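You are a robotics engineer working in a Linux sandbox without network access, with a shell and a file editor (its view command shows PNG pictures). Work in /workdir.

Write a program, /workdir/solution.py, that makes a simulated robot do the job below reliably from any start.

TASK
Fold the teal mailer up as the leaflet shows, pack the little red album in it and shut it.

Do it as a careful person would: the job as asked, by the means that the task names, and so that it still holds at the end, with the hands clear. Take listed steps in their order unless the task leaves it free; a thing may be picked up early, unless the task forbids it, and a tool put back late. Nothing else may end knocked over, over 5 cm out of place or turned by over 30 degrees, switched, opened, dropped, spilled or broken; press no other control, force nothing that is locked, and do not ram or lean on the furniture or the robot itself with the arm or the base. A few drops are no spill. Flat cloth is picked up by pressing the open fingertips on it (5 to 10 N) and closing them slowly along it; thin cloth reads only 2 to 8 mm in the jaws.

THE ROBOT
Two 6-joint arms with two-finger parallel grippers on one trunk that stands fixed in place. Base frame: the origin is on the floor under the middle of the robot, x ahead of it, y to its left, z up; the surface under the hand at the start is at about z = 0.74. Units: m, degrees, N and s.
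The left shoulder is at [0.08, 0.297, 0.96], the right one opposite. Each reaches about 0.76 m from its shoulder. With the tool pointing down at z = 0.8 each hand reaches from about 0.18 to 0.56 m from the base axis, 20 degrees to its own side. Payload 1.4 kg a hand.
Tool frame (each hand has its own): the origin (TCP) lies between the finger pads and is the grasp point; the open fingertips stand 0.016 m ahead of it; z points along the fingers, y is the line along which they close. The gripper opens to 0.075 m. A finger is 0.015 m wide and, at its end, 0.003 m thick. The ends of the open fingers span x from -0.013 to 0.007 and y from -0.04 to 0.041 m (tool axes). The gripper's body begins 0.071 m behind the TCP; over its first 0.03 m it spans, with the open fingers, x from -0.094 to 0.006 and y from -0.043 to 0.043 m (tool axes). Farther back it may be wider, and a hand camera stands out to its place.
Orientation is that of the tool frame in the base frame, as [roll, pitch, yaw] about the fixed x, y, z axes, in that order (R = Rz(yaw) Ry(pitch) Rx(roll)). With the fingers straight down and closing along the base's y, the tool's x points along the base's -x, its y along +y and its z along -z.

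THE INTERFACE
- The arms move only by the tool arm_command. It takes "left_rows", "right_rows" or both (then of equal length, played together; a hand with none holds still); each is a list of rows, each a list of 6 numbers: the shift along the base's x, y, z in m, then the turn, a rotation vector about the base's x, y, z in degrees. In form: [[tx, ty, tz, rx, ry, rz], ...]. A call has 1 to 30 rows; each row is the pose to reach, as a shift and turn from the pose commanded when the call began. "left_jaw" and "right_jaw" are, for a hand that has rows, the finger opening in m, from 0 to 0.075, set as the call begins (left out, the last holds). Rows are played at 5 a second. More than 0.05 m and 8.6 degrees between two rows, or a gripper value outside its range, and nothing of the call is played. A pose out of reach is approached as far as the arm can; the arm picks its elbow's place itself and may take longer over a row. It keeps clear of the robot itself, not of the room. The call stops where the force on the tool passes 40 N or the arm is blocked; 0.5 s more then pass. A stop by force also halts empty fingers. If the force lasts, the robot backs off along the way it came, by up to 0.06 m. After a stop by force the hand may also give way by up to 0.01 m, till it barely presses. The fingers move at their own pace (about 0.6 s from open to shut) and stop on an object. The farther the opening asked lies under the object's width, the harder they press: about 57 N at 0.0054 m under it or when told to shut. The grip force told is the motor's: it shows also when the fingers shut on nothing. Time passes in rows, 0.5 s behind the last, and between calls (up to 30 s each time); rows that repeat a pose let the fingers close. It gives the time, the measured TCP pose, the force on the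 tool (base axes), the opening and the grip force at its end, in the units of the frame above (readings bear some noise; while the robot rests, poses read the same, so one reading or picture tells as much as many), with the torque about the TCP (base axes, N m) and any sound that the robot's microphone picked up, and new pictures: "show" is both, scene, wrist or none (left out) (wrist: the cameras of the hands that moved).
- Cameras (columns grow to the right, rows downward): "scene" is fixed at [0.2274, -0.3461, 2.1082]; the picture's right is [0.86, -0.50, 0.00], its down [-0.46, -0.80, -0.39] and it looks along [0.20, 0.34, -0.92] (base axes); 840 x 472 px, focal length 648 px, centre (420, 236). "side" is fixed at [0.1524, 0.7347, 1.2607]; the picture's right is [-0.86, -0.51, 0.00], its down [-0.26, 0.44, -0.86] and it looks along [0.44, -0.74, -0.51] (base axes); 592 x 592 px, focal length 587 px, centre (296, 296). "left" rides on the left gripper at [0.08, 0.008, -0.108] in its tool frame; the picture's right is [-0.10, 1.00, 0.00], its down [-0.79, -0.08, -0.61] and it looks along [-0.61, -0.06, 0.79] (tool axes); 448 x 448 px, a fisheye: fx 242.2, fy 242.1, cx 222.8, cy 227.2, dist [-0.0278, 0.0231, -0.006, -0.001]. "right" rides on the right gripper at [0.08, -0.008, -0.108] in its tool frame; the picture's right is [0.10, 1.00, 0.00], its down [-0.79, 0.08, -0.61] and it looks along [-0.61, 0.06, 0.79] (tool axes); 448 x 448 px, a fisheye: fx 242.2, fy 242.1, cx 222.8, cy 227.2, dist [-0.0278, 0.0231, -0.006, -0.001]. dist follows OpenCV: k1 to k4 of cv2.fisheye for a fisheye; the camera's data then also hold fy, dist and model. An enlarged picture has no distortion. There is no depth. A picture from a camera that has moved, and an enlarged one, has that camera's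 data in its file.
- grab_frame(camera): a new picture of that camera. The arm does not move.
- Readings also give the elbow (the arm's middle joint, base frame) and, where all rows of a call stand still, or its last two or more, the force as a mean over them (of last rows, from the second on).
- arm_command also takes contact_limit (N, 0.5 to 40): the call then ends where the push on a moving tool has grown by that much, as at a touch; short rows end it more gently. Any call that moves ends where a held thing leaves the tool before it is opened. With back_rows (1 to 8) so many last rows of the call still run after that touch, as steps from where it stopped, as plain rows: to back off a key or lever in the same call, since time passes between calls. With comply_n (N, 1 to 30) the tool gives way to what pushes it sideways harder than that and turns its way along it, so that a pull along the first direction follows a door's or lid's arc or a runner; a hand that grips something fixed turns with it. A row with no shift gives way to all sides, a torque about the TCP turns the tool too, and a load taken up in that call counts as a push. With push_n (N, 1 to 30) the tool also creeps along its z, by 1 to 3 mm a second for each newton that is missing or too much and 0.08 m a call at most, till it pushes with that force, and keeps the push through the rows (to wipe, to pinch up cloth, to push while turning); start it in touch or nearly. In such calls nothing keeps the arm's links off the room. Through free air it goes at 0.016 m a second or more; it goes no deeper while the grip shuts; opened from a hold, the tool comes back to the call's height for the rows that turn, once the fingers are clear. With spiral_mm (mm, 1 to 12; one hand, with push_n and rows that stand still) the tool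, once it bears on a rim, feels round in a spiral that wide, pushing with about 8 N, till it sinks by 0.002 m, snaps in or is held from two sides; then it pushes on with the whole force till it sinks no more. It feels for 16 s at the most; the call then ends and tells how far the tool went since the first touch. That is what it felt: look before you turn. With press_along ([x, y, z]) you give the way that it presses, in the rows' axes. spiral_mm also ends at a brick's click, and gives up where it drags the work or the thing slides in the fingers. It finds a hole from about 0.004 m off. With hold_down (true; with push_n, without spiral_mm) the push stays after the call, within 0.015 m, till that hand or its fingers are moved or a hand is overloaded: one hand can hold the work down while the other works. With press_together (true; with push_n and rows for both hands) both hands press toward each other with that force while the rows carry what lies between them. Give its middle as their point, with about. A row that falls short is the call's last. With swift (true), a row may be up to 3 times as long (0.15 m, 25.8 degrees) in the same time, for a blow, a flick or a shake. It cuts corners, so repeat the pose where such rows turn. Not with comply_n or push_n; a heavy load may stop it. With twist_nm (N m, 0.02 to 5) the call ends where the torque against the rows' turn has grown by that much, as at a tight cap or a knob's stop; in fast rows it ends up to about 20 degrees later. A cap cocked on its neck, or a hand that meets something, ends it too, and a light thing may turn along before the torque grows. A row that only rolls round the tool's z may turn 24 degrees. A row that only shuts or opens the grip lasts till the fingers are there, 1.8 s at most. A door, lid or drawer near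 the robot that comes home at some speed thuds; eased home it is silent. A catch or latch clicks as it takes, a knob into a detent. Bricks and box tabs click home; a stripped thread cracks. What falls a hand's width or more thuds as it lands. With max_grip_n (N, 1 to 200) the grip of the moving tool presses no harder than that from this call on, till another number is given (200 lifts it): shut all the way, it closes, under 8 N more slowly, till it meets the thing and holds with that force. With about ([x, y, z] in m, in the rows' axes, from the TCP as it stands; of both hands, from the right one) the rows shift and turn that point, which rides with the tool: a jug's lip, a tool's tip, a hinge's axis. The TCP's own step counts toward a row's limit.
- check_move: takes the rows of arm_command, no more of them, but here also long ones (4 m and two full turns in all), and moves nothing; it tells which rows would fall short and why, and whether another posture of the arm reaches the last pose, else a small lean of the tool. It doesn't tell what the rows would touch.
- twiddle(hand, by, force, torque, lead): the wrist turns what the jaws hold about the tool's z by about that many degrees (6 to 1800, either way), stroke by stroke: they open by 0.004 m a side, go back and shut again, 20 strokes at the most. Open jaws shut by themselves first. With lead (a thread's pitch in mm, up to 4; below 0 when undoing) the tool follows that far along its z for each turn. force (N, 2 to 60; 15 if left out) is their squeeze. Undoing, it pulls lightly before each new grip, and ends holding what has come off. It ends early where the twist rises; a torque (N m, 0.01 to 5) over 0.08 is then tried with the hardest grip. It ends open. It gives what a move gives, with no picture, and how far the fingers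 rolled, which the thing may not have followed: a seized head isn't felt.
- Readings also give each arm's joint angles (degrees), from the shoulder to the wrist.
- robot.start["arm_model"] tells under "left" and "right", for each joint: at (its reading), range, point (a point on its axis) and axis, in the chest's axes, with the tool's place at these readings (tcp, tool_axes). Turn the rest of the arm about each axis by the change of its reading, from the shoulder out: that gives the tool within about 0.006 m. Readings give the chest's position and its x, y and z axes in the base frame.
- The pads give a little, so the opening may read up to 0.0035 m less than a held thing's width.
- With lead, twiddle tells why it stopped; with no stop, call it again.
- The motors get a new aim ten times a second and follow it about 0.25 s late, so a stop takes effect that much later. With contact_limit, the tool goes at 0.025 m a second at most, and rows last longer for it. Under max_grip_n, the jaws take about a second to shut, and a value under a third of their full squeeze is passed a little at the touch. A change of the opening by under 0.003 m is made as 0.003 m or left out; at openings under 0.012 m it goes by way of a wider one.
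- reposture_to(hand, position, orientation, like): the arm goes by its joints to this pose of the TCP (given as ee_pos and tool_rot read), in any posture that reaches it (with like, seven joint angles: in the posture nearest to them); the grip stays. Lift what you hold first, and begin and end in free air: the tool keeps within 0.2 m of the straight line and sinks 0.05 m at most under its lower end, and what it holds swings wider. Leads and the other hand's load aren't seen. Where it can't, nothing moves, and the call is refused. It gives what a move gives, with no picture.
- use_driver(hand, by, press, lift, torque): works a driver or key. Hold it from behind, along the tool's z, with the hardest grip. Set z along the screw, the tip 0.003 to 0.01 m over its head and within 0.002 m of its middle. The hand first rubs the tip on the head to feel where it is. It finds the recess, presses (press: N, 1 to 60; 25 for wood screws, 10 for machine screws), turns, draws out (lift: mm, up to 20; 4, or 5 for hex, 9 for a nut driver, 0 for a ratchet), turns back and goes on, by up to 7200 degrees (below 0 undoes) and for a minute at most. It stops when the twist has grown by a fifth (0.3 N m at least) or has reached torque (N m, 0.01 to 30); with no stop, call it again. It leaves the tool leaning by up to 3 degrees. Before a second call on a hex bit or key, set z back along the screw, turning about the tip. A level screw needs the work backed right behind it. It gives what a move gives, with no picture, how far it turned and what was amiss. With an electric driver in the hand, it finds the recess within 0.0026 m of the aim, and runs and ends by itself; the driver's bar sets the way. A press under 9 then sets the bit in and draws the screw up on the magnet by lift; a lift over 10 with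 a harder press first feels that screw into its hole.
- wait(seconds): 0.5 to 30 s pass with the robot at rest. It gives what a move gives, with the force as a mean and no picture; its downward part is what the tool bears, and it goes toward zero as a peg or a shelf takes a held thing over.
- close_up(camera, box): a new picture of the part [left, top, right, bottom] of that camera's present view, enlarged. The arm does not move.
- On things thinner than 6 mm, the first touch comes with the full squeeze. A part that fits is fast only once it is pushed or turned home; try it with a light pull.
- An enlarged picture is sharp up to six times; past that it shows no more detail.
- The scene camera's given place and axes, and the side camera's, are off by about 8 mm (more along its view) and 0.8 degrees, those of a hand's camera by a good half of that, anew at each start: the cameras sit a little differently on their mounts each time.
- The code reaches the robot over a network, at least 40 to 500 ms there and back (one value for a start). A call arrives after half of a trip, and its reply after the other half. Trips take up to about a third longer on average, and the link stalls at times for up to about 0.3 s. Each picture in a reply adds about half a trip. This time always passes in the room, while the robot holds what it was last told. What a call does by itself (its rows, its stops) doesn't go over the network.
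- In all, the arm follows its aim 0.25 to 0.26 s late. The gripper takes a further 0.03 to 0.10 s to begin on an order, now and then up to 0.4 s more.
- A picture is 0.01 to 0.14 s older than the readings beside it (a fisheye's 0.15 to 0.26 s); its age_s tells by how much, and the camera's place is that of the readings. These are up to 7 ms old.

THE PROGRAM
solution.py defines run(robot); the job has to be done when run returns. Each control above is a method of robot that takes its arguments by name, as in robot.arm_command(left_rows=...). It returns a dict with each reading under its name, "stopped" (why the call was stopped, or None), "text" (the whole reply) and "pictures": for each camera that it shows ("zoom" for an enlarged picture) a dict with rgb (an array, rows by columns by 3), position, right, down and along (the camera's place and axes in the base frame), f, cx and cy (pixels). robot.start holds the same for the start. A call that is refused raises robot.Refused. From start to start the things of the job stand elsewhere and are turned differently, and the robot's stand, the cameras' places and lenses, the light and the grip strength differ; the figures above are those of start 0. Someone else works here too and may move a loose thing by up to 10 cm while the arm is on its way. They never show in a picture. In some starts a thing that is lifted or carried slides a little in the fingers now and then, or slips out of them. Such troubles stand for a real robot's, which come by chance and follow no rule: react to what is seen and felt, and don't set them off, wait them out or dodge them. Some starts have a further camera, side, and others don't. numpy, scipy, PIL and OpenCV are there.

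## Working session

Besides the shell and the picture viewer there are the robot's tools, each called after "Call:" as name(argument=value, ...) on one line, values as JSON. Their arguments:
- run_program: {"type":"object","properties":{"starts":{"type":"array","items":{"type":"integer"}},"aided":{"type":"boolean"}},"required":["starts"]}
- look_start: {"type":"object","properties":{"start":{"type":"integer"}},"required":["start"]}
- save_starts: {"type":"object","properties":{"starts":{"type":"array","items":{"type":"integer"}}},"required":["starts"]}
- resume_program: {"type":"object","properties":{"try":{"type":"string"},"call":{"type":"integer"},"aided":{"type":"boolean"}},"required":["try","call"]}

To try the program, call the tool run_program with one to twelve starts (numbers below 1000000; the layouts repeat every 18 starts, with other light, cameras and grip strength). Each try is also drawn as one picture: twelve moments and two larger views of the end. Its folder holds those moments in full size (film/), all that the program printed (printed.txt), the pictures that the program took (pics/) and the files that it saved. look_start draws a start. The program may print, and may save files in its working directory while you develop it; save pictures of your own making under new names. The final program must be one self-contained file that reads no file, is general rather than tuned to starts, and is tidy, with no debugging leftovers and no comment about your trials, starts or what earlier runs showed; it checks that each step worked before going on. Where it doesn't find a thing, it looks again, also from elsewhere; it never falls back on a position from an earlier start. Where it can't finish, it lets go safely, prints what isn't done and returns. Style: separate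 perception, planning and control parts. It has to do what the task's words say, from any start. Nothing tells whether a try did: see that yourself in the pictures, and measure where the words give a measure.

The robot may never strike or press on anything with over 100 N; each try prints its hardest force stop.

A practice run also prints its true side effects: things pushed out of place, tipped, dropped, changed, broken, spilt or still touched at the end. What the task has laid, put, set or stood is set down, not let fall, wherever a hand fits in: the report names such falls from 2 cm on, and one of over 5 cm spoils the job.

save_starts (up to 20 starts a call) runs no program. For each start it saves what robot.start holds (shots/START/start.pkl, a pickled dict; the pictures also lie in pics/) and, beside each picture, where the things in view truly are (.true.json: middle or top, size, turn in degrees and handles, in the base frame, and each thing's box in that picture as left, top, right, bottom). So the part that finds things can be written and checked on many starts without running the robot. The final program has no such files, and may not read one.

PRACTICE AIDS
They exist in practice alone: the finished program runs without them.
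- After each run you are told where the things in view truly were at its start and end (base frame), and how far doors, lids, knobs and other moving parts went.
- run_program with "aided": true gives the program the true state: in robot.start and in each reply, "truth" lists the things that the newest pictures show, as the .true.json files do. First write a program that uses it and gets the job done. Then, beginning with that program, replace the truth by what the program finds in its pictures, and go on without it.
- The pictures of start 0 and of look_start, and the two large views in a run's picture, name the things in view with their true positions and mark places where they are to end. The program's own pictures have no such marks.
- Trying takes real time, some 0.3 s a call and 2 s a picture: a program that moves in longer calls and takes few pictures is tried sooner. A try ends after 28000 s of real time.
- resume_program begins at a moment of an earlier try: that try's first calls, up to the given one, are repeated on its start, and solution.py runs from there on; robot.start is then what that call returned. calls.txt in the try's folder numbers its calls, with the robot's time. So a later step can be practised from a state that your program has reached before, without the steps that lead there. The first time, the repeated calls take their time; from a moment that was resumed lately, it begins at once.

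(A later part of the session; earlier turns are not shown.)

```bash
cd /workdir; cat dev/ops.py
```

```text
from lib import *
DRY=lambda b:type(b.robot).__name__=='Fake'
WORK=(np.array([0.38,0.07]),-80.)
def drag(b):
    spots={'left':(-125,-20),'right':(115,-40)}
    R={h:b.M@mtool(h,25,160,-60) for h in HANDS}
    def pose(h,z,c,yaw,F):
        p=np.array([*c,0.74])+Rz(yaw)@np.array([*spots[h],z])/1000
        out=np.degrees(np.arctan2(*(p-BASE[h])[1::-1])); R=tool(20,out,out+180)
        return p-R@TIP,R,np.array(F,float)
    c,yaw=b.c[:2].copy(),b.yaw
    b.go(**{h:pose(h,70,c,yaw,(0,0,0)) for h in HANDS},jaw=dict(left=0,right=0))
    b.go(**{h:[pose(h,3,c,yaw,(0,0,0)),pose(h,3,c,yaw,(0,0,-8))] for h in HANDS},step=0.012)
    for h in HANDS: b.say('press',h)
    n=int(max(np.linalg.norm(WORK[0]-c)/0.02,abs(WORK[1]-yaw)/8))+1
    way={}
    for h in HANDS:
        ps=[pose(h,3,c+(WORK[0]-c)*t,yaw+(WORK[1]-yaw)*t,(0,0,-8)) for t in np.linspace(0,1,n+1)]
        way[h]=[(p[0],p[1],p[2]+3.5*unit((p[0]-o[0])*[1,1,0])) for o,p in zip(ps,ps[1:])]
    b.place(*WORK); b.go(**way,step=0.01)
    for h in HANDS: b.say('dragged',h)
    b.go(**{h:[pose(h,3,*WORK,(0,0,-4)),pose(h,60,*WORK,(0,0,0))] for h in HANDS},step=0.012)
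    b.look(cams=('scene',)); b.mailer(); b.mark('drag')
def press(b,h,x,y,R,F=14,z=3):
    b.do(h,b.P(x,y,z+45,R),jaw=0.0); b.do(h,[b.P(x,y,z,R),b.P(x,y,z,R,F=(0,0,-F))],step=0.012); b.mem['hold'+h]=(x,y,z,R); b.say('hold',h)
def unpress(b,h,up=45):
    x,y,z,R=b.mem['hold'+h]; b.do(h,[b.P(x,y,z,R),b.P(x,y,z+up,R)],step=0.015)



def az(v): return np.degrees(np.arctan2(v[1],v[0]))
def park(b,h):
    p=np.array([0.30,-0.25 if h=='right' else 0.37,0.90]); a=az(p-BASE[h])
    b.do(h,(p,tool(0,0,a+180)),step=0.04,turn=8,hold=0)
cs=lambda a:(np.cos(np.radians(a)),np.sin(np.radians(a)))
def pad(W): return np.array([-0.002,W/2,0.016])
def flap_pose(b,lean,W):
    R=tool(lean,0,-90)
    return lambda d,z,f=0,n=0:b.P(-d,0,z,R,pad(W),(f,0,-n))
def slide(b,P,W,a,e,F):
    h='left'; b.mem['at'+h]=pad(W)
    b.do(h,P(a,30),jaw=W); b.do(h,[P(a,0),P(a,0,0,9)],step=0.01); b.say('stand',h,pad(W))
    z0=b.loc(h,pad(W))[2]
    b.do(h,P(e,z0,F,9),step=0.004)
    b.do(h,P(e,z0,F,1),ramp=12); b.say('ramp',h,pad(W))
    b.do(h,P(e,z0+4,F),ramp=10); b.say('ramp',h,pad(W))
    return z0
def flap_up(b):
    h='left'; W=0.04; P=flap_pose(b,12,W); F=6; look=lambda:b.look((-180,0,25),70,('side',))
    press(b,'right',-30,0,tool(40,190,280),F=13)
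    z0=slide(b,P,W,214,204,F); d=-b.loc(h,pad(W))[0]
    arc=lambda t:P(d+58*(cs(t)[0]-1),z0+60*cs(t)[1],F*cs(t)[0],F*cs(t)[1])
    b.do(h,[arc(t) for t in (15,30,45,55,65)],step=0.004,hold=6); b.say('arc',h,pad(W)); look()
    b.do(h,[P(d-33,z0+58),P(d-20,z0+66),P(230,60)],step=0.01); look(); b.mark('flap_up')
def flap_pinch(b):
    h='left'; W=0.04; P=flap_pose(b,52,W); look=lambda:b.look((-180,0,25),70,('side',)); b.mem.pop('at'+h)
    b.do(h,[P(222,25),P(208,8),P(178,8)],step=0.01,turn=8); b.say('scoop',h,pad(W))
    b.do(h,flap_pose(b,52,0.003)(173,18),jaw=0.0,ramp=3,hold=3); b.say('pinch',h); look(); b.mark('flap_pinch')
def wall_R(h,th,g): return rv([90-th,0,0])@mtool(h,g,180,0)
def wall_grip(b,h,th,x,g,F=(0,0,0),v=41,back=0):
    c,s=cs(th); R=wall_R(h,th,g)
    return b.P(x,-59-v*c,1.5+v*s,R,np.array([0,0,back/1000]),F)
def front(b):
    h='right'; unpress(b,h,30); RR=wall_R(h,50,35)
    b.do(h,[b.P(120,-60,110,tool(40,150,0)),b.P(35,-78,72,RR,TIP+[0,0,0.05])],jaw=0.07)
    b.do('left',b.P(-172,0,96,rv([-20,0,0])@tool(55,0,-90)),step=0.012); b.look((-30,-30,50),170); b.mark('lifted')
    b.do(h,b.P(35,-78,72,RR),step=0.012); b.do(h,b.P(35,-78,72,RR),jaw=0.0,hold=4); b.say('pinch',h); b.look((-30,-30,50),170)
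    b.do('left',b.P(-172,0,96,rv([-20,0,0])@tool(55,0,-90)),jaw=0.04)
    b.go(left=[b.P(-235,0,120,tool(50,0,-90))],right=[wall_grip(b,h,65,44,35)],step=0.012)
    b.do(h,[wall_grip(b,h,t,44,35,(0,0,-2)) for t in (80,105)]); b.say('fold',h); b.look((0,-40,30),150)
    b.do(h,[wall_grip(b,h,t,44,35) for t in (80,55)]); b.do(h,wall_grip(b,h,55,44,35),jaw=0.03,hold=3); b.look((0,-40,30),150); b.mark('front')
def back_grip(b,th,u,v,g,F=(0,0,0),back=0,pitch=0,lift=0):
    """left hand on the back wall's corner or ear; th is the crease angle, pitch that of the base about the front hinge"""
    c,s=cs(th); V=np.array([0,c,s]); X=np.array([1.,0,0]); cg,sg=cs(g); T=rv([pitch,0,0]); o=np.array([0,-59,1.5])
    p=T@(np.array([-u,59,1.5])+v*V-o)+o+[0,0,lift]
    return b.P(*p,T@frame(sg*X-cg*V,cg*X+sg*V),TIP+[0,0,back/1000],F)
def swing_grip(b,beta,th,x=44,g=35,v=41,F=(0,0,0)):
    """right hand on the front wall, the base raised by beta about the back hinge"""
    c,s=cs(th); T=rv([-beta,0,0]); o=np.array([0,59,1.5])
    return b.P(*(T@(np.array([x,-59-v*c,1.5+v*s])-o)+o),T@wall_R('right',th,g),np.zeros(3),F)
def swing(b):
    h='right'; V=35; G=lambda be,th,**k:swing_grip(b,be,th,v=V,**k)
    b.do('left',b.P(-172,0,96,rv([-20,0,0])@tool(55,0,-90)),jaw=0.04)
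    b.do('left',b.P(-235,0,120,tool(50,0,-90)),hold=0); b.place((0.36,0.04),-85)
    b.do(h,G(25,28),step=0.012); b.look((0,20,30),170,('scene',)); b.mark('tilted')
    RL=tool(30,-35,175)
    b.do('left',b.P(-150,70,130,RL),jaw=0.0,hold=0)
    press(b,'left',-75,88,RL,F=13)
    b.do(h,[G(50,28),G(70,25),G(78,22)],step=0.012,hold=6); b.say('swing',h); b.look((0,40,50),150)
    b.do(h,[G(60,25),G(42,28)],step=0.012); unpress(b,'left'); b.do('left',b.P(-170,70,130,RL),hold=0); b.look((0,40,50),170); b.mark('swung')
    b.do(h,[G(20,35),G(0,50)],step=0.012); b.look((0,40,50),170); b.mark('lowered')
def wing_grip(b,ph,g,side,u=103,v=122,F=(0,0,0),back=0):
    """left hand on the left lid wing, the lid in line with the back wall at elevation ph"""
    c,s=cs(ph); V=np.array([0,c,s]); X=np.array([1.,0,0]); cg,sg=cs(g)
    return b.P(*(np.array([-u,59,1.5])+v*V),frame(sg*X-cg*V,side*(cg*X+sg*V)),np.array([0,0,back/1000]),F)
def carry(b,c,yaw,poses,n=None):
    """waypoints that take the mailer to c,yaw while poses(t) changes the grips"""
    c0,y0=b.c[:2].copy(),b.yaw; n=n or int(max(abs(yaw-y0)/10,np.linalg.norm(np.array(c)-c0)/0.03))+1; way={}
    for t in np.linspace(0,1,n+1)[1:]:
        b.place(c0+(np.array(c)-c0)*t,y0+(yaw-y0)*t)
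        for h,w in poses(t).items(): way.setdefault(h,[]).append(w)
    return way
def back_over(b):
    V=35; G=lambda be,th,F=(0,0,0):swing_grip(b,be,th,v=V,F=F); Wg=lambda ph,**k:wing_grip(b,ph,55,-1,**k)
    look=lambda:b.look((0,30,70),190)
    b.go(**carry(b,(0.35,0.03),-55,lambda t:dict(right=G(0,76)))); look(); b.mark('turned')
    b.do('left',Wg(33,back=70),jaw=0.07,turn=8); b.do('left',Wg(33),step=0.012); b.do('left',Wg(33),jaw=0.0,hold=4); b.say('wing','left'); look(); b.mark('wing')
    def push(ph,along,normal): c,s=cs(ph); return np.array([0,-along*c-normal*s,-along*s+normal*c])
    b.go(**carry(b,(0.35,0.03),-80,lambda t:dict(left=Wg(33+57*t,F=push(33+57*t,3,t)),right=G(0,76)),6),step=0.015)
    b.go(**carry(b,(0.35,0.03),-80,lambda t:dict(left=Wg(90+23*t,F=push(90+23*t,3,1+1.5*t)),right=G(43*t,76-38*t,(0,4*t,0))),4),step=0.012,hold=4); b.say('over','left'); b.say('over','right'); look()
    b.call('wait',seconds=30); b.call('wait',seconds=30); look(); b.mark('back_over')
    b.go(**carry(b,(0.35,0.03),-80,lambda t:dict(left=Wg(113-15*t),right=G(43-43*t,38+42*t)),4),step=0.015)
    b.do('left',Wg(94),jaw=0.07,ramp=3); b.do('left',Wg(92,back=60)); look(); b.mark('walls')
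def ear(b,h,s,th,end=128,rho=38,v=25):
    """push an ear over; s=-1 front, +1 back"""
    k=SIDE[h]; c,sn=cs(th)
    def P(a,F=0,up=0,r=rho):
        t=np.clip(a,0,140)*0.3; R=mtool(h,50,180,0) if s<0 else mtool(h,50,180-t,270-t)
        u,n=r*cs(a)[0],r*cs(a)[1]; t=np.array([-k*cs(a)[1],-s*cs(a)[0],0])
        return b.P(k*(90+u),s*(59+v*c-n*sn),1.5+v*sn+n*c+up,R,F=F*t)
    b.do(h,[P(-25,0,45,85),P(-25,0,5,72),P(-30,0,0,47)],jaw=0.0,hold=0,turn=8)
    b.do(h,[P(a,max(0,a)/end*1.5) for a in np.linspace(0,end,8)],step=0.012,hold=2); b.call('wait',seconds=15); b.say('ear',h); b.look((k*90,0,30),110,('side',) if k<0 else ('scene',))
    b.do(h,[P(100),P(65),P(50,0,10,60)],step=0.015,hold=0)
def nudge(b,h):
    k=SIDE[h]; R=mtool(h,55,180,270); P=lambda x,y,z,F=0:b.P(k*x,y,z,R,F=(0,-F,0))
    b.do(h,[P(165,50,90),P(165,125,100),P(108,125,100)],hold=0); b.do(h,P(108,58,105,1),step=0.01); b.say('nudge',h); b.look((k*90,30,60),130,('scene',))
    b.do(h,[P(108,105,105),P(170,105,105),P(200,30,80)],hold=0)
def roll_R(h,lam,back=20): return rv([back,0,0])@mtool(h,lam,180,-90)
def turned(b,h,pt,vec,F=(0,0,0),base=None):
    p,R=base or b.des[h]; o=b.c+b.M@np.array(pt)/1000; T=rv(b.M@np.array(vec,float)); return o+T@(p-o),T@R,b.M@np.array(F,float)
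def ang(b,k): return b.truth[k]['now']
def sync(b): b.look((0,0,30),200,('scene',)); b.mailer()
def set_wall(b,h,th,F=4):
    b.do(h,turned(b,h,(0,-59,1.5),(ang(b,'front wall')-th,0,0),(0,0,-F))); sync(b)
def roll(b,h,Y=-12,front=True):
    k=SIDE[h]; o=OTHER[h]; look=lambda:b.look((k*100,0,45),100,('scene',))
    def P(d,z,lam,W=0,F=(0,0)):
        R=roll_R(h,lam); lead=-np.sign(k*R[0,1])
        return b.P(k*d,Y,z,R,np.array([-0.002,lead*W/2000,0.016]),(k*F[0],0,F[1]))
    flat=b.des[o]
    b.go(**{h:[P(228,45,50),P(228,10,50)],o:turned(b,o,(-k*93,0,0),(0,-k*9,0))},jaw={h:0.0},turn=8,hold=0)
    b.do(h,P(172,14,50),step=0.012,hold=0)
    b.go(**{h:[P(93+85*cs(a)[0],1.5+85*cs(a)[1],50) for a in (20,35)],o:(*flat,np.array([0,0,-4.]))},step=0.012); sync(b)
    if front: set_wall(b,o,88)
    b.do(h,[P(93+85*cs(a)[0],1.5+85*cs(a)[1],50) for a in (55,75,88)],step=0.012); look(); b.mailer()
    b.do(h,P(92,82,45,30),jaw=0.030,ramp=2); b.do(h,P(90,84,45,52),jaw=0.052,ramp=2); look(); b.mark('flap raised')
    b.do(h,[P(64,79,42,52,(-1,-1)),P(52,56,25,52,(-1,-2))],step=0.008); b.say('over',h); look()
    b.do(h,P(55,38,15,45,(0,-2)),jaw=0.045,step=0.008); b.say('down',h); look()
    b.do(h,P(55,16,0,42,(0,-1)),jaw=0.042,step=0.008); b.do(h,P(55,9,-3,42),hold=3); b.say('down',h); look(); b.mark('straddle')
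    click(b,h,Y)
def side_grip(b,h,d,Y,z,lam,F=0,back=20): return b.P(SIDE[h]*d,Y,z,roll_R(h,lam,back),F=(0,0,-F))
def click(b,h,Y):
    P=lambda *a:side_grip(b,h,a[0],Y,*a[1:]); look=lambda:b.look((SIDE[h]*100,0,45),100,('scene',))
    b.do(h,P(88,10,-3),jaw=0.0,ramp=3,hold=6); b.say('squeeze',h); look()
    b.do(h,P(89,10,-3,12),hold=0,jaw=0.0,max_grip_n=15); b.do(h,P(90,9,-13,14),hold=3,turn=4); b.say('lever',h)
    b.do(h,P(90,9,-13),hold=0); b.do(h,P(90,12,-8),jaw=0.035,hold=3,max_grip_n=200); look(); b.mark('clicked')
def seat(b,h,Y=-10):
    b.do(h,side_grip(b,h,90,Y,72,0),hold=0); b.do(h,side_grip(b,h,90,Y,72,0),jaw=0.0,hold=3)
    b.do(h,[side_grip(b,h,90,Y,57,0),side_grip(b,h,90,Y,57,0,13)],step=0.008); b.say('top',h)
    b.do(h,side_grip(b,h,90,Y,72,0)); sync(b); b.mark('seated')
def hold_side(b,h):
    G=lambda z,F=0:side_grip(b,h,90,-8,z,-2,F,back=42)
    b.do(h,G(72),jaw=0.04,hold=0); b.do(h,G(28),step=0.012); b.do(h,G(28),jaw=0.0,hold=4); b.do(h,G(28,8)); b.say('hold',h); sync(b)
def album(b):
    t=b.truth['little red album']; return np.array(t['centre'][:2]),t['yaw']
def slide_album(b,to):
    h='right'; c,_=album(b)
    def pose(c,z,F=(0,0,0)):
        d=c-BASE[h][:2]; a=az(d); R=tool(lean,a,a+180); return np.array([*c,0.74+z/1000])-R@TIP,R,np.array(F,float)
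    r=max(np.linalg.norm(x-BASE[h][:2]) for x in (c,np.array(to))); lean=np.interp(r,[0.46,0.70],[10,62])
    b.do(h,pose(c,70),jaw=0.0,turn=8); b.do(h,[pose(c,22),pose(c,22,(0,0,-6))],step=0.012); b.say('on album',h)
    b.do(h,pose(np.array(to),22,(*(2.5*unit(to-c)),-6)),step=0.012); b.do(h,[pose(np.array(to),22),pose(np.array(to),90)],step=0.015)
    b.call('grab_frame',camera='scene')
    if DRY(b): b.truth['little red album']['centre']=[*to,0.75]
    note('   album',album(b))
def pack(b):
    h='right'; c,yaw=album(b)
    R=max((tool(0,0,yaw+s) for s in (90,-90)),key=lambda R:margin(h,np.array([*c,0.76]),R))
    G=lambda z:(np.array([*c,0.74+z/1000])-R@TIP,R)
    b.do(h,G(70),jaw=0.075,turn=8); b.do(h,G(6),step=0.012); b.do(h,G(6),jaw=0.0,hold=6,max_grip_n=25); b.say('album',h)
    z=b.loc(h)[2]; Q=lambda z,F=0:b.P(0,-3,z,tool(0,0,0),F=(0,0,-F))
    b.do(h,[G(85),b.P(220,-10,85,tool(0,0,0)),Q(85)],turn=8); b.do(h,[Q(z+3),Q(z+3,4)],step=0.012); b.say('down',h)
    b.do(h,Q(z+3),jaw=0.064,hold=3); b.do(h,[Q(75),b.P(200,-20,110,tool(0,0,-20))],max_grip_n=200); sync(b); note('   album',(b.M.T@(b.truth['little red album']['centre']-b.c)*1000).round()); b.mark('packed')
def lid_axes(l): c,s=cs(l); return np.array([0,59,54.8]),np.array([0,-s,c]),np.array([0,-c,-s])
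def wing_pinch(b,h,w,l=0,U=28,V=80,g=42,back=0,F=(0,0,0)):
    k=SIDE[h]; o,v,n=lid_axes(l); X=np.array([k,0,0.]); u=X*cs(w)[0]+n*cs(w)[1]; cg,sg=cs(g)
    return b.P(*(o+82*X+V*v+U*u),frame(-cg*v-sg*u,cg*u-sg*v),np.array([0,0,back/1000]),F)
def twist(b,end=38):
    W=lambda *a,**k:{h:wing_pinch(b,h,*a,**k) for h in HANDS}; look=lambda:b.look((0,20,90),170)
    b.go(**W(0,back=70),jaw=dict(left=0.05,right=0.05),turn=8,hold=0); b.go(**W(0),step=0.015); b.settle(*HANDS); b.go(**W(0),jaw=dict(left=0,right=0),hold=4)
    for h in HANDS: b.say('wing',h)
    b.go(**carry(b,(0.45,0.0),-90,lambda t:W(0)),step=0.012); look(); b.mark('carried')
    b.go(**{h:[wing_pinch(b,h,w,l) for w,l in ((20,0),(40,3),(60,7),(80,11),(96,15))] for h in HANDS},turn=7); look()
    b.go(**{h:[wing_pinch(b,h,96,l) for l in (23,31,end)] for h in HANDS},turn=4); look()
    b.mark('swung'); b.go(**W(93,end),jaw=dict(left=0.036,right=0.036),hold=3); look(); b.go(**W(90,end,back=60),step=0.015); look(); b.mailer(); b.mark('wings in')
def rim(b,h,F=12):
    R=mtool(h,62,180,270); k=SIDE[h]
    b.do(h,[b.P(k*150,-40,120,R),b.P(k*89,-25,75,R)],jaw=0.0,turn=8,hold=0); b.do(h,[b.P(k*89,-25,58,R),b.P(k*89,-25,58,R,F=(0,0,-F))],step=0.01); b.say('rim',h)
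def tuck_push(b,t,l,s,F=0,x=0):
    o,v,n=lid_axes(l); d=v*cs(t)[0]+n*cs(t)[1]; m=-v*cs(t)[1]+n*cs(t)[0]
    return b.P(*(o+114.4*v+s*d-4*m+[x,0,0]),tool(np.interp(t+l,[50,170],[15,50]),120,-60),F=F*m)
def tuck_in(b,l0,l=56):
    h='right'; look=lambda:b.look((0,-20,70),130)
    p,R,_=tuck_push(b,-40,l0,40); b.do(h,[b.P(140,-30,210,b.M.T@R),(p,R)],turn=8,hold=0,jaw=0.0)
    b.do(h,[tuck_push(b,0,a,34,1) for a in np.linspace(l0,l,3)],step=0.008); look(); b.mailer()
    b.do(h,[tuck_push(b,t,l,34,1+t/60) for t in (15,30,45)],step=0.008); look()
    b.do(h,[tuck_push(b,t,l,33,1+t/60) for t in (60,80)],step=0.008); look()
    b.do(h,[tuck_push(b,t,l,31,3) for t in (100,118)],step=0.008); look(); b.mark('tuck folded')
    b.do(h,[tuck_push(b,115,a,28,3) for a in np.linspace(l,77,4)[1:]],step=0.008); b.say('tuck',h); look()
    b.do(h,b.P(0,-95,85,tool(45,120,-60))); look(); b.mark('tuck in')

def wedge(b,l,t,tb,W,s,X=45,lean=20,F=(0,0,0)):
    """right hand astride the tuck's crease; the front finger on the tuck at angle t, s from the crease"""
    o,v,n=lid_axes(l); d=v*cs(t)[0]+n*cs(t)[1]; m=-v*cs(t)[1]+n*cs(t)[0]
    return b.P(*(o+114.4*v+s*d-1.5*m+[X,0,0]),rv([l+tb/2-90,0,0])@tool(lean,180,0),pad(W),F)
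def on_lid(b,h,l,V,X,up=0,F=0,R=None):
    o,v,n=lid_axes(l); return b.P(*(o+V*v-(1.5+up)*n+[X,0,0]),mtool(h,40,180,270) if R is None else R,F=F*n)
def shut(b,l):
    h='right'; look=lambda:b.look((0,0,80),150); W=0.05
    b.do('left',(*b.des['left'],np.array([0,0,-4.])))
    b.do(h,wing_pinch(b,h,93,38),jaw=0.036,hold=3); b.do(h,wing_pinch(b,h,90,38,back=60),step=0.015); look(); b.mailer()
    if not DRY(b): l=ang(b,'lid')
    b.shape.update(l=l)
    p,R,_=wedge(b,l,-25,110,W,38); b.do(h,[(p+b.M@[0.08,-0.03,0.06],R),(p+[0,0,0.04],R),(p,R)],jaw=W,turn=8); b.settle(h); look()
    b.do(h,[wedge(b,l,t,110,W,s) for t,s in ((0,38),(25,38),(50,38))],step=0.008); b.say('wedge',h,pad(W)); look()
    b.do(h,[wedge(b,l,t,110,W,s) for t,s in ((75,37),(100,36))],step=0.008); b.say('wedge',h,pad(W)); look(); b.mark('tuck bent')
    W=0.031; b.do(h,wedge(b,l,118,118,W,29),jaw=W,ramp=3); look(); b.mark('wedge')
    b.do('left',wing_pinch(b,'left',93,38),jaw=0.036,hold=3); b.do('left',wing_pinch(b,'left',90,38,back=70),step=0.015); look(); b.mailer()
    b.do(h,[wedge(b,a,118,118,W,29) for a in np.linspace(l,60,4)[1:]],step=0.008); look()
    b.do(h,[wedge(b,a,118,118,W,29) for a in (68,75)],step=0.008); b.say('swung',h,pad(W)); look(); b.mark('tuck entered')
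def lid_clamp(b,h,l,V=68,X=62,U=1.5,g=55,W=0,back=0,up=1,F=(0,0,0)):
    """hand from the side across the lid's edge; with W the point given is the front finger's tip"""
    k=SIDE[h]; o,v,n=lid_axes(l); Xv=np.array([k,0,0.]); cg,sg=cs(g); R=frame(-cg*v-sg*Xv,up*(sg*v-cg*Xv))
    return b.P(*(o+X*Xv+V*v+U*n),R,np.array([-0.002,np.sign(R[:,1]@n)*W/2,0.016+back/1000]),F)
def wing_arc(b,h,w,s,W,l=0,**k): return lid_clamp(b,h,l,X=82+s*cs(w)[0]+1.5*cs(w)[1],U=s*cs(w)[1]-1.5*cs(w)[0],W=W,**k)
def jway(b,h,w,bulge=(0,0,0),n=10):
    q0=ik(h,*b.des[h]); q1=ik(h,*w[:2])
    return [(lambda p,R:(p+b.M@np.array(bulge)/1000*np.sin(np.pi*t),R))(*fk(h,q0+(q1-q0)*t)[:2]) for t in np.linspace(0,1,n+1)[1:]]
def tuck_pinch(b,t,l,s=32,X=50,g=38,back=0):
    o,v,n=lid_axes(l); d=v*cs(t)[0]+n*cs(t)[1]; Xv=np.array([1.,0,0]); cg,sg=cs(g)
    return b.P(*(o+114.4*v+s*d+X*Xv),frame(-cg*d-sg*Xv,Xv),np.array([0,0,back/1000]))
def twist1(b,l=4):
    ws=((20,0),(40,1),(60,2),(80,3),(94,l)); look=lambda:b.look((0,20,110),150)
    b.go(**carry(b,(0.43,0.02),-90,lambda t:{h:wing_pinch(b,h,*ws[round(t*5)-1]) for h in HANDS},5),turn=7,hold=15)
    b.go(**{h:[wing_pinch(b,h,w,l,F=(0,0,-2)) for w in (75,55)] for h in HANDS},turn=8,hold=0)
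    b.go(**{h:wing_pinch(b,h,55,l) for h in HANDS},jaw={h:0.036 for h in HANDS},hold=3)
    b.go(**{h:wing_pinch(b,h,55,l,back=60) for h in HANDS},step=0.015); look(); b.mailer(); b.mark('twisted')
def fold_tuck(b,l=4):
    h='right'; look=lambda:b.look((0,40,110),150)
    if not DRY(b): l=ang(b,'lid')
    b.shape.update(l=l,llw=53,rlw=53); G=lambda z,F=0:side_grip(b,'left',90,-25,z,-2,F,back=35)
    b.go(right=jway(b,h,tuck_pinch(b,0,l,back=45),(30,0,30)),left=jway(b,'left',G(75),(-20,-30,0)),jaw=dict(right=0.04,left=0.04),turn=8,hold=0)
    b.go(right=tuck_pinch(b,0,l),left=G(30),step=0.012); b.go(jaw=dict(left=0,right=0),hold=4); b.do('left',G(30,6)); b.say('tuck',h); b.say('wall','left')
    b.do(h,[tuck_pinch(b,t,a) for t,a in ((20,0),(40,-4),(60,-10),(80,-20),(100,-31),(115,-42))],turn=7,hold=15); b.say('tuck',h); look()
    b.do(h,[tuck_pinch(b,t,a) for t,a in ((95,-25),(75,-8),(65,5))],turn=7,hold=0); b.go(jaw=dict(right=0.04),hold=3); b.do(h,tuck_pinch(b,65,5,back=50),step=0.015); look()
    b.do('left',G(30),jaw=0.04,hold=3); b.do('left',G(75),step=0.015); look(); b.mailer(); b.mark('tuck folded')
def paddle(b,h,l,X,U=27,V=80,F=0,down=0,up=0):
    k=SIDE[h]; o,v,n=lid_axes(l); return b.P(*(o+V*v+U*n+[k*X,0,up]),mtool(h,58,180,270),F=(-k*F,0,-down))
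def paddles(b,l=0,end=62):
    look=lambda:b.look((0,30,100),150); both=lambda f:{h:f(h) for h in HANDS}
    b.shape.update(l=l,llw=53,rlw=53,tf=56)
    b.go(**both(lambda h:jway(b,h,paddle(b,h,l,135,24,up=10),(SIDE[h]*40,-15,20))+[paddle(b,h,l,125,24)]),jaw=both(lambda h:0),turn=8); b.settle(*HANDS); look()
    b.go(**both(lambda h:[paddle(b,h,l,100,24),paddle(b,h,l,88,27,F=2),paddle(b,h,l,78,28,F=3.3)]),step=0.008); [b.say('squeezed',h) for h in HANDS]; look(); b.mark('paddles')
    b.go(**both(lambda h:[paddle(b,h,a,78,28,F=3.3,down=2) for a in (8,16,24,32)]),step=0.008); look()
    b.go(**both(lambda h:[paddle(b,h,a,80,28,F=3,down=1.5) for a in np.linspace(32,end,4)[1:]]),step=0.008,hold=12); [b.say('swung',h) for h in HANDS]; look()
    b.go(**both(lambda h:[paddle(b,h,end-8,82,28,F=2),paddle(b,h,end-15,92,28),paddle(b,h,end-15,130,28,up=15)]),step=0.01); look(); b.mailer(); b.mark('wings in')
def tuck_at(b,l,t,s=34,F=0,up=0,X=0,R=None):
    o,v,n=lid_axes(l); d=v*cs(t)[0]+n*cs(t)[1]; m=-v*cs(t)[1]+n*cs(t)[0]
    return b.P(*(o+114.4*v+s*d-(3.5+up)*m+[X,0,0]),tool(61,102,5) if R is None else R,F=F*m)
CLOSED=dict(llw=88,rlw=88,fw=90,bw=90,lfe=90,rfe=90,lbe=90,rbe=90,low=90,row=90,lwt=90,rwt=90,liw=90,riw=90)
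def spine(b,up=0,F=(0,0)):
    R=tool(23,85,180); return b.P(-8,60+up*0.6,55+up,R,np.array([-0.008,np.sign(R[1,1])*-0.007,-0.002]),(0,-F[0],-F[1]))
def tuck_roll(b,l0):
    h='right'; look=lambda:(b.say('tip',h),b.look((0,-20,60),130)); T=lambda *a,**k:tuck_at(b,*a,**k)
    b.shape.update(CLOSED,l=l0)
    b.do(h,jway(b,h,T(l0,0,up=45,X=110),(30,0,10)),jaw=0.0,turn=8,hold=0)
    b.do('left',jway(b,"left",spine(b,40),(-40,30,40))+[spine(b,15)],jaw=0.0,turn=8); b.do(h,T(l0,0,38,up=25)); b.settle(*HANDS)
    b.do('left',[spine(b),spine(b,0,(0,6))],step=0.01); b.say('stop','left'); look(); b.mailer()
    def run(*ws):
        b.go(right=[T(*w) for w in ws],left=[spine(b,0,(w[3]*cs(w[0]+w[1]-180)[0],6)) for w in ws],step=0.008); look()
    run((l0,0,38,0),(88,0,38,2),(87,15,38,6),(87,30,38,8))
    run((86,45,38,8),(85,60,38,8))
    run((80,80,38,9))
    run((72,88,38,9),(64,96,38,9))
    run((60,113,38,9)); b.mark('tuck over')
    run((68,113,36,9),(75,110,36,9)); b.say('stop','left'); b.mark('tuck in')
def lid_down(b,end=80):
    look=lambda:b.look((0,0,80),150); h='right'; b.shape.update(CLOSED,l=38,tf=0)
    b.do(h,wing_pinch(b,h,93,38),jaw=0.036,hold=3); b.do(h,wing_pinch(b,h,90,38,back=60),step=0.015,hold=0); b.resync(h); look(); b.mailer()
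    l=38 if DRY(b) else ang(b,'lid')+b.truth['teal mailer']['tilt']; G=lambda l,t=0,**k:tuck_pinch(b,t,l,s=30,X=50,g=22,**k)
    travel(b,h,G(l,back=45),jaw=0.05); b.do(h,G(l),step=0.012); b.do(h,G(l),jaw=0.0,hold=4); b.do(h,(*G(l+1,-12)[:2],np.array([0,0,-2.5]))); b.say('tuck',h)
    b.do('left',wing_pinch(b,'left',93,38),jaw=0.036,hold=3); look(); b.do('left',wing_pinch(b,'left',90,38,back=55),step=0.015,hold=0); b.resync('left'); travel(b,'left',b.P(-150,20,110,tool(42,-5,-165)))
    b.shape.update(l=end); b.do(h,[(*G(a,-15)[:2],np.array([0,0,-2.5])) for a in np.linspace(l,end+3,5)[1:]],step=0.012,hold=15); look()
    b.do(h,G(60,-5),hold=0); b.do(h,G(60,-5),jaw=0.04,hold=3); b.do(h,G(57,back=50),step=0.015); look(); b.mailer(); b.mark('lid down')
def tuck_edge(b,l,t,th,F=0,N=0,a=20,up=0):
    """the fingers' sloping edges, th from the vertical, on the tuck's free edge; F toward the lid's hinge, N across the tuck"""
    o,v,n=lid_axes(l); d=v*cs(t)[0]+n*cs(t)[1]; m=-v*cs(t)[1]+n*cs(t)[0]; p=o+114.4*v+46.3*d; w=np.array([0,cs(th)[0],-cs(th)[1]])
    return b.P(*(p-up*w),rv([0,20,0])@tool(37-th,90,-90),np.array([-0.008-0.00075*a,0,0.016-a/1000]),F*unit(o-p)+N*m)
def backstop(b,y=65,z=42,F=0): return b.P(0,y,z,tool(45,4,-160),F=(0,-F,-0.35*F))
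def squeeze(b,ws):
    b.go(right=ws,left=[backstop(b,F=max(0,b.M[:,1]@w[2])) for w in ws],step=0.008); b.say('tip','right'); b.look((0,-20,80),130,('side',))
def tuck_paddle(b):
    h='right'; l0=ang(b,'lid'); E=lambda *a,**k:tuck_edge(b,*a,**k)
    b.shape.update(CLOSED,l=l0)
    travel(b,h,E(l0,0,45,up=25),jaw=0.02); travel(b,'left',backstop(b,85),jaw=0.0); b.go(**b.des); b.settle(*HANDS)
    b.do('left',backstop(b),step=0.01); b.say('stop','left'); b.look((0,-20,80),130); b.mailer()
    tuck_fold(b,l0)
def tuck_fold(b,l0):
    h='right'; E=lambda *a,**k:tuck_edge(b,*a,**k); run=lambda *ws:(b.shape.update(l=ws[-1][0],tf=ws[-1][1]),squeeze(b,[E(*w) for w in ws]))
    run((l0,0,45,0),(l0+5,0,45,3,1),(70,0,45,4,2),(88,0,48,5,3))
    run((87,15,48,6,5),(87,35,42,6,6)); b.mark('bent')
    run((80,30,40,7,1),(70,33,38,9))
    run((60,45,36,10))
    run((57,75,28,11))
    run((57,104,17,11)); b.mark('tuck folded')
    run((57,80,22,5),(57,55,25,0)); b.do(h,E(57,55,25,up=15)); b.look((0,-20,80),130); b.mailer(); b.mark('tuck free')
def tuck_enter(b):
    h='right'; l=ang(b,'lid'); t=ang(b,'tuck flap'); R=rv([0,15,0])@tool(40,90,-30)
    T=lambda l,t,F=0,s=33,**k:tuck_at(b,l,t,s,F,R=R,**k)
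    b.do('left',backstop(b,67)); travel(b,h,T(l,t,up=18),jaw=0.0); b.settle(h)
    def push(*ws):
        b.go(right=[T(*w) for w in ws],left=[backstop(b,F=0.7*w[2]*cs(180-w[0]-w[1])[0]) for w in ws],step=0.008); b.say('tip',h); b.say('stop','left'); b.look((0,-20,80),130,('side',))
    push((l,t),(l-3,t+18,3),(61,88,5.5))
    F=5.5
    for i in range(3):
        push((60,108,F))
        e=(b.M.T@(b.pose(h)[0]-b.des[h][0]-b.pose('left')[0]+b.des['left'][0]))[1]*1000; note('   gap error',e.round(1))
        if e>-2: break
        F+=min(1.5,-e*0.2)
    push((68,108,F),(77,106,F)); b.mark('tuck in')
    b.go(right=T(77,100,0,up=20),left=backstop(b,70)); b.look((0,-20,80),130); b.mailer(); b.mark('tuck released')
def press_lid(b):
    h='right'; L=lambda l,**k:on_lid(b,h,l,98,0,R=tool(20,130,-50),**k)
    travel(b,h,L(72,up=15),jaw=0.0); b.do(h,[L(80,F=2),L(90,F=7)],step=0.008,hold=10); b.say('lid',h); b.look((0,-20,80),130,('side',)); b.call('wait',seconds=10)
    b.go(right=[L(90),L(80,up=50)],left=backstop(b,90,60)); b.look((0,-20,80),130); b.call('wait',seconds=30); b.look((0,-20,80),130,('side',)); b.mark('shut')
import geom
from scipy.spatial import cKDTree
def travel(b,h,goal,want=0.025,jaw=None):
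    """a way through free air from the present pose to goal"""
    o=OTHER[h]; w=max(b.jaw[h],jaw or 0)
    card=np.vstack(list(box.cloud(b.shape).values()))/1000@b.M.T+b.c
    T=cKDTree(card); To=cKDTree(geom.hand_points(o,*b.des[o],b.jaw[o])[::2])
    (p0,R0),(p1,R1)=b.des[h],goal[:2]; q0,q1=ik(h,p0,R0),ik(h,p1,R1); v=logR(R1@R0.T); ts=np.linspace(0,1,13)[1:]
    def way(x,joint):
        out=[]
        for t in ts:
            s=np.clip((t-x[6])/(1-x[6]-x[7]),0,1)
            R=fk(h,q0+(q1-q0)*s)[1] if joint else rv(v*s)@R0
            tip=(p0+R0@TIP)*(1-t)+(p1+R1@TIP)*t+x[:3]*np.interp(t,[0,.25,.75,1],[0,1,0,0])+x[3:6]*np.interp(t,[0,.25,.75,1],[0,0,1,0])
            out.append((tip-R@TIP,R))
        return out
    def cost(x,joint,best):
        c=(np.linalg.norm(x[:3])+np.linalg.norm(x[3:6]))*3; q=q0
        for p,R in way(x,joint)[:-1]:
            m=margin(h,p,R)
            if m<0: return 1e3-m
            q2=ik(h,p,R); c+=max(0,np.abs(q2-q).max()-25)/10; q=q2
            P=geom.hand_points(h,p,R,w)[::3]
            d=[T.query(P,distance_upper_bound=want)[0].min(),To.query(P,distance_upper_bound=want+0.012)[0].min()-0.012,P[:,2].min()-0.735,geom.platform_gap(P[:-100]),m/250]
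            c+=sum(10*max(0,1-e/want)**2 for e in d)
            if c>best: break
        return c
    rng=np.random.default_rng(0); best=(1e9,None,None)
    for joint in (0,1):
        for up in (0,0.05,0.1):
            x=np.array([0,0,up,0,0,up,0.1,0.1]); c=cost(x,joint,best[0])
            if c<best[0]: best=(c,x,joint)
    for i in range(150):
        if best[0]<0.8: break
        x=best[1]+rng.normal(size=8)*([0.03]*6+[0.1]*2)*(rng.random(8)<0.5); x[6:]=np.clip(x[6:],0,0.4); joint=best[2] if rng.random()<0.85 else 1-best[2]
        c=cost(x,joint,best[0])
        if c<best[0]: best=(c,x,joint)
    note(f'    travel {h} cost {best[0]:.1f}')
    return b.do(h,way(*best[1:]),jaw=jaw,step=0.03,turn=8,hold=0)
```

```bash
cd /workdir; cat dev/kin.py dev/box.py dev/geom.py dev/plan.py dev/dry.py dev/show.sh dev/mont.py
```

```text
import numpy as np
from scipy.spatial.transform import Rotation as Rot
def rpy(a): return Rot.from_euler('xyz',a,degrees=True).as_matrix()
def rv(v): return Rot.from_rotvec(v,degrees=True).as_matrix()
def logR(R): return Rot.from_matrix(R).as_rotvec(degrees=True)
def unit(v): v=np.asarray(v,float); return v/np.linalg.norm(v)
class Model:
    def __init__(s,m,chest=(0,0,0.96)):
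        idx=[0,1,3,4,5,6]
        s.at=np.array(m['at'])[idx]; s.rng=np.array(m['range'])[idx]
        s.pt=np.array(m['point'])[idx]+chest; s.ax=np.array([unit(m['axis'][i]) for i in idx])
        s.tcp=np.array(m['tcp'])+chest
        U,_,V=np.linalg.svd(np.array(m['tool_axes']).T); s.R=U@V
    def fk(s,q,all=False):
        R=np.eye(3);t=np.zeros(3);pts=[];axs=[]
        for i in range(6):
            pts.append(R@s.pt[i]+t);axs.append(R@s.ax[i])
            Ri=rv(s.ax[i]*(q[i]-s.at[i]))
            t=t+R@(s.pt[i]-Ri@s.pt[i]);R=R@Ri
        if all: return R@s.tcp+t,R@s.R,np.array(pts),np.array(axs)
        return R@s.tcp+t,R@s.R

BASE={'left':np.array([0.06,0.3,0.96]),'right':np.array([0.06,-0.3,0.96])}
LIM=np.array([[-140,140],[-88,118],[2,175],[-88,88],[-88,88],[-118,118.]])
def Rz(a): return rv([0,0,a])
def ik(hand,p,R):
    """azimuth, shoulder, elbow, wrist pitch, wrist yaw, roll; None if too far"""
    W=p-R@np.array([0.044,0,0.1662])-BASE[hand]
    psi=np.arctan2(W[1],W[0]); c,s=np.cos(psi),np.sin(psi)
    A=np.array([[c,s,0],[-s,c,0],[0,0,1]]); Rr=A@R; z=Rr[:,2]
    beta=np.arcsin(np.clip(z[1],-1,1)); phi=np.arctan2(z[0],z[2])%(2*np.pi)
    r=np.hypot(W[0],W[1])-0.02-0.0741*np.sin(phi); h=W[2]-0.0741*np.cos(phi)
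    D=np.hypot(r,h); L1,L2=0.264,0.2522
    ce=(D*D-L1*L1-L2*L2)/(2*L1*L2)
    if ce>1: return None
    e=np.arccos(max(ce,-1)); q2=np.arctan2(r,h)-np.arctan2(L2*np.sin(e),L1+L2*np.cos(e))
    q4=e+np.radians(13.76); q5=phi-q2-q4
    x0=np.array([np.cos(phi),0,-np.sin(phi)]); y0=np.cross(z,x0)
    roll=np.arctan2(Rr[:,0]@y0,Rr[:,0]@x0)
    return np.degrees([psi,q2,q4,q5,beta,roll])
def margin(hand,p,R):
    q=ik(hand,p,R)
    if q is None: return -99.
    m=np.minimum(q-LIM[:,0],LIM[:,1]-q); m[2]=min(q[2]-22,LIM[2,1]-q[2])
    return m.min()
def fk(hand,q):
    """returns tcp, R, joint points, joint axes"""
    psi,q2,q4,q5,b,ro=np.radians(q)
    c,s=np.cos(psi),np.sin(psi); A=np.array([[c,-s,0],[s,c,0],[0,0,1]])
    d=lambda a:np.array([np.sin(a),0,np.cos(a)])
    S=np.array([0.02,0,0]);E=S+0.264*d(q2);P=E+0.2522*d(q2+q4-np.radians(13.76));phi=q2+q4+q5
    W=P+0.0741*d(phi); Y=np.array([0,1.,0]); z=d(phi)*np.cos(b)+Y*np.sin(b)
    x0=np.array([np.cos(phi),0,-np.sin(phi)]); y0=np.cross(z,x0)
    x=x0*np.cos(ro)+y0*np.sin(ro); R=np.array([x,np.cross(z,x),z]).T
    p=W+R@np.array([0.044,0,0.1662])
    pts=np.array([[0,0,0],S,E,P,W,W])@A.T+BASE[hand]
    axs=np.array([[0,0,1],Y,Y,Y,-x0,z])@A.T
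    return A@p+BASE[hand],A@R,pts,axs
def frame(z,xhint):
    z=unit(z); x=unit(np.asarray(xhint,float)-z*(z@np.asarray(xhint,float))); return np.array([x,np.cross(z,x),z]).T
import numpy as np, cv2
from kin import *
def _arc(cx,cy,r,a0,a1,n=5): return [(cx+r*np.cos(t),cy+r*np.sin(t)) for t in np.radians(np.linspace(a0,a1,n))]
PANELS={'base':(None,None,None,[(-93.2,-59),(93.2,-59),(93.2,59),(-93.2,59)]),
 'fw':('base',(0,-59),(0,-1),[(-90,-59),(-90,-111.3)]+_arc(0,-111.3,10,180,0,7)+[(90,-111.3),(90,-59)]),
 'bw':('base',(0,59),(0,1),[(-90,59),(90,59),(90,112.3),(-90,112.3)]),
 'l':('bw',(0,112.3),(0,1),[(-82,112.3),(82,112.3),(82,226.7),(-82,226.7)]),
 'tf':('l',(0,226.7),(0,1),[(-77.5,226.7),(77.5,226.7)]+_arc(57.5,253,20,0,90)+_arc(-57.5,253,20,90,180))}
for n,s in (('r',1),('l',-1)):
    m=lambda pts,t=1:[(s*x,t*y) for x,y in pts]
    ear=[(89.9,61.5),(141,61.5),(145,65),(145,93),(120,108),(89.9,109.5)]
    PANELS[n+'fe']=('fw',(s*89.9,0),(s,0),m(ear,-1)); PANELS[n+'be']=('bw',(s*89.9,0),(s,0),m(ear))
    PANELS[n+'lw']=('l',(s*82,0),(s,0),m([(82,115),(95,119.5),(110,135),(126,165),(126,204),(82,219)]))
    PANELS[n+'ow']=('base',(s*93.2,0),(s,0),m([(93.2,-59.5),(146.4,-59.5),(146.4,59.5),(93.2,59.5)]))
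    PANELS[n+'wt']=(n+'ow',(s*146.4,0),(s,0),m([(146.4,-56.3),(153.1,-56.3),(153.1,56.3),(146.4,56.3)]))
    PANELS[n+'iw']=(n+'wt',(s*153.1,0),(s,0),m([(153.1,-56),(204.5,-53),(204.5,-40),(207.7,-39),(207.7,-23),(204.5,-22),(204.5,22),(207.7,23),(207.7,39),(204.5,40),(204.5,53),(153.1,56)]))
def frames(ang):
    T={'base':(np.eye(3),np.zeros(3))}
    for k,(par,pt,out,_) in PANELS.items():
        if par is None: continue
        Rp,tp=T[par]; o=np.array([*pt,1.5]); R=rv(np.cross([*out,0],[0,0,1.])*ang.get(k,0)); T[k]=(Rp@R,tp+Rp@(o-R@o))
    return T
def at(ang,k,p): R,t=frames(ang)[k]; return R@np.array(p,float)+t
_G={}
for k,v in PANELS.items():
    poly=np.array(v[3],'f4'); lo,hi=poly.min(0),poly.max(0)
    g=[(x,y,1.5) for x in np.arange(lo[0],hi[0],5) for y in np.arange(lo[1],hi[1],5) if cv2.pointPolygonTest(poly,(float(x),float(y)),False)>=0]
    for a,b in zip(poly,np.roll(poly,-1,0)): g+=[(*(a+(b-a)*t),1.5) for t in np.linspace(0,1,int(np.linalg.norm(b-a)/5)+2)]
    _G[k]=np.array(g)
def cloud(ang): T=frames(ang); return {k:_G[k]@T[k][0].T+T[k][1] for k in PANELS}
import numpy as np
from kin import *
from scipy.spatial import cKDTree
def hexa(A,B,d=0.006):
    """surface points of a frustum between two rectangles (x0,x1,y0,y1,z)"""
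    A=np.array(A);B=np.array(B);out=[]
    n=max(2,int(abs(A[4]-B[4])/d)+2)
    for i,t in enumerate(np.linspace(0,1,n)):
        x0,x1,y0,y1,z=A+(B-A)*t
        xs=np.linspace(x0,x1,int(abs(x1-x0)/d)+2);ys=np.linspace(y0,y1,int(abs(y1-y0)/d)+2)
        G=np.array([(x,y,z) for a,x in enumerate(xs) for c,y in enumerate(ys) if i in(0,n-1) or a in(0,len(xs)-1) or c in(0,len(ys)-1)]);out.append(G)
    return np.vstack(out)
def tube(a,b,r,d=0.01):
    a=np.array(a,float);b=np.array(b,float);F=frame(b-a,[0.3,0.5,0.8]);n=max(6,int(6.28*r/d))
    ring=np.array([[np.cos(t),np.sin(t),0] for t in np.linspace(0,6.283,n,endpoint=False)])@F.T
    return np.vstack([a+(b-a)*t+ring*r for t in np.linspace(0,1,int(np.linalg.norm(b-a)/d)+2)]+[a+ring*r/2,b+ring*r/2])
FINGER=np.vstack([hexa((-.008,.005,0,.0025,.016),(-.035,.006,0,.011,-.02),.004),hexa((-.035,.006,0,.011,-.02),(-.06,.006,0,.026,-.048)),hexa((-.06,.006,0,.026,-.048),(-.094,.006,0,.026,-.058)),hexa((-.094,.006,0,.026,-.058),(-.094,.006,0,.026,-.075))])
BODY=np.vstack([hexa((-.094,.006,-.043,.043,-.071),(-.094,.006,-.043,.043,-.095)),tube((-.044,0,-.09),(-.044,0,-.195),.03),hexa((.07,.098,-.02,.02,-.10),(.07,.098,-.02,.02,-.13)),tube((-.015,0,-.14),(.08,0,-.12),.007),hexa((-.095,-.07,-.012,.012,-.095),(-.095,-.07,-.012,.012,-.125))])
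def hand_points(h,p,R,w,arm=True):
    f=FINGER+[0,w/2,0]; P=np.vstack([f,f*[1,-1,1],BODY])@R.T+p
    q=ik(h,p,R)
    if q is None or not arm: return P
    _,_,pts,axs=fk(h,q); W=pts[4];o=-axs[4]*-1
    return np.vstack([P,tube(W+o*0.02,W+o*0.085,.032),tube(pts[3]+o*0.04,W+o*0.04,.035),tube(pts[3]-axs[3]*.035,pts[3]+axs[3]*.035,.035),tube(pts[2],pts[3],.035,.015)])
def gap(A,B): return min(0.1,cKDTree(A).query(B,distance_upper_bound=0.1)[0].min())
def platform_gap(P):
    d=np.maximum(np.maximum([-0.1,-0.39,0.85]-P,P-[0.135,0.39,0.895]),0); return np.linalg.norm(d,axis=1).min()
import sys; sys.path.insert(0,"/workdir/dev")
import os; os.makedirs('/tmp/dry',exist_ok=True); os.chdir('/tmp/dry')
from ops import *
from geom import *
class B(Bot):
    def __init__(s,c=WORK[0],yaw=WORK[1]): s.place(c,yaw)
def pts(h,w,jaw=0): return hand_points(h,w[0],w[1],jaw)
def mg(h,w): return margin(h,w[0],w[1])
def card_gap(b,P,w,shape,skip=(),deep=-0.02):
    L=(P-w[0])@w[1]; T=cKDTree((P[L[:,2]<deep]-b.c)@b.M*1000)
    d={k:T.query(v,distance_upper_bound=60)[0].min() for k,v in box.cloud(shape).items() if k not in skip}; k=min(d,key=d.get); return round(min(d[k],60)),k
def low(P,w): L=(P-w[0])@w[1]; return (P[L[:,2]<-0.015][:,2].min()-0.74)*1000
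def score(b,h,w,shape,other=None,jaw=0,skip=(),deep=-0.01,detail=False):
    m=mg(h,w)
    if m<0: return (-99,) if detail else -99
    P=pts(h,w,jaw); cg=card_gap(b,P,w,shape,skip,deep); lo=low(P,w); pg=platform_gap(P[:-300])*1000
    og=gap(P,other)*1000-12 if other is not None else 99
    v=min(cg[0],lo,pg,og,m*2)
    return (round(v),cg,round(lo),round(pg),round(og),round(m)) if detail else v
def search(b,h,tipf,shape,other=None,leans=range(0,81,10),tows=range(-180,180,15),xds=range(-180,180,30),top=4,into=None,**k):
    out=[]
    for l in leans:
        for t in (tows if l else [0]):
            for x in xds:
                w=tipf(tool(l,t,x))
                if (into is None or tool(l,t,x)[:,2]@into>0.1) and mg(h,w)>2: out.append((score(b,h,w,shape,other,**k),l,t,x))
    out.sort(reverse=True)
    for o in out[:top]: print('   ',o[1:],score(b,h,tipf(tool(*o[1:])),shape,other,detail=True,**k))
    return out
#!/usr/bin/env python3
import sys,os,pickle,json,glob,numpy as np
os.makedirs('/tmp/dry',exist_ok=True); os.chdir('/tmp/dry')
if os.path.exists('notes.txt'): os.remove('notes.txt')
sys.path.insert(0,'/workdir'); sys.path.insert(0,'/workdir/dev')
import lib,box; from lib import *; from geom import *
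st=sys.argv[1]
class Fake:
    class Refused(Exception): pass
    dry=True
    def __init__(s):
        s.start=pickle.load(open(f'/workdir/shots/{st}/start.pkl','rb'))
        s.start['truth']=[t for f in glob.glob(f'/workdir/shots/{st}/pics/*.true.json') for t in json.load(open(f))['things']]
    def rep(s):
        b=BOT[0]; r=dict(b.r,stopped=None,text='',truth=[dict(b.truth['teal mailer'],centre=list(b.c),yaw=b.yaw)])
        for h in HANDS: r[h+'_ee_pos']=list(b.des[h][0]); r[h+'_tool_rot']=list(Rot.from_matrix(b.des[h][1]).as_euler('xyz',degrees=True))
        return r
    def arm_command(s,**k):
        b=BOT[0]; r=s.rep(); prev={h:b.pose(h) for h in HANDS}; worst=[9,9,99,9]; near={}
        for h in HANDS:
            if h+'_jaw' in k: r[h+'_grip_width']=k[h+'_jaw']
        n=len(k.get('left_rows') or k.get('right_rows'))
        for i in sorted(set(list(range(0,n,2))+[n-1])):
            P={}; shape=b.shape(b) if callable(b.shape) else b.shape
            for h in HANDS:
                p,R=prev[h]
                if h+'_rows' in k: p,R=b.plan[h][i][:2]
                P[h]=hand_points(h,p,R,r[h+'_grip_width']); worst[1]=min(worst[1],platform_gap(P[h][:-300])); worst[2]=min(worst[2],margin(h,p,R))
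                L=(P[h]-p)@R; worst[3]=min(worst[3],P[h][L[:,2]<-0.015][:,2].min()-0.74)
                if i==n-1 or not b.mem.get('moving'):
                    T=cKDTree((P[h][L[:,2]<-0.025]-b.c)@b.M*1000)
                    for name,pts in box.cloud(shape).items():
                        d=T.query(pts,distance_upper_bound=7)[0].min()
                        if d<7: near[h[0]+':'+name]=round(min(d,near.get(h[0]+':'+name,9)))
            worst[0]=min(worst[0],gap(P['left'],P['right']))
        out=[f'{t} {v:.0f}' for t,v,lim in (('hands',worst[0]*1000,15),('platform',worst[1]*1000,15),('joint',worst[2],6),('table',worst[3]*1000,6)) if v<lim]
        if out or near: print(f'call {b.n}:',*out,near or '')
        return r
    def __getattr__(s,n): return lambda **k:s.rep()
BOT=[]; init=Bot.__init__
def ini(s,*a,**k): BOT.append(s); init(s,*a,**k)
Bot.__init__=ini
import solution
try: solution.run(Fake()); print('dry ok',BOT[0].n,'calls')
except RuntimeError as e: print('FAIL',e)
#!/bin/bash
cat $(ls -d /workdir/runs/* | tail -1)/notes.txt | cut -c1-220 | sed -E "${F:-s/^//}" | tail -${N:-70}; [ -n "$1" ] && /workdir/dev/mont.py last 'pics/*zoom.png' "$@"; true
#!/usr/bin/env python3
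"""mont.py RUN pattern cols size [slice]"""
import sys,glob,cv2,numpy as np,os
run=sorted(glob.glob(f'/workdir/runs/{sys.argv[1]}*'))[-1] if sys.argv[1]!='last' else sorted(glob.glob('/workdir/runs/*'))[-1]
fs=sorted(glob.glob(f'{run}/{sys.argv[2]}')); cols=int(sys.argv[3]); S=int(sys.argv[4])
if len(sys.argv)>5:
    a=sys.argv[5]
    fs=[fs[int(i)] for i in a.split(',')] if ':' not in a else eval(f'fs[{a}]')
ims=[]
for f in fs:
    im=cv2.imread(f);H,W=im.shape[:2]
    if W>H: im=im[:,(W-H)//2:(W+H)//2]
    im=cv2.resize(im,(S,S),interpolation=cv2.INTER_AREA)
    for c,t in (((0,0,0),3),((255,255,255),1)): cv2.putText(im,os.path.basename(f)[:-4],(3,14),0,0.45,c,t)
    ims.append(im)
while len(ims)%cols: ims.append(np.zeros((S,S,3),np.uint8))
if os.path.exists('/tmp/a.png'): os.remove('/tmp/a.png')
cv2.imwrite('/tmp/a.png',np.vstack([np.hstack(ims[i:i+cols]) for i in range(0,len(ims),cols)])); print(run,len(fs))
```

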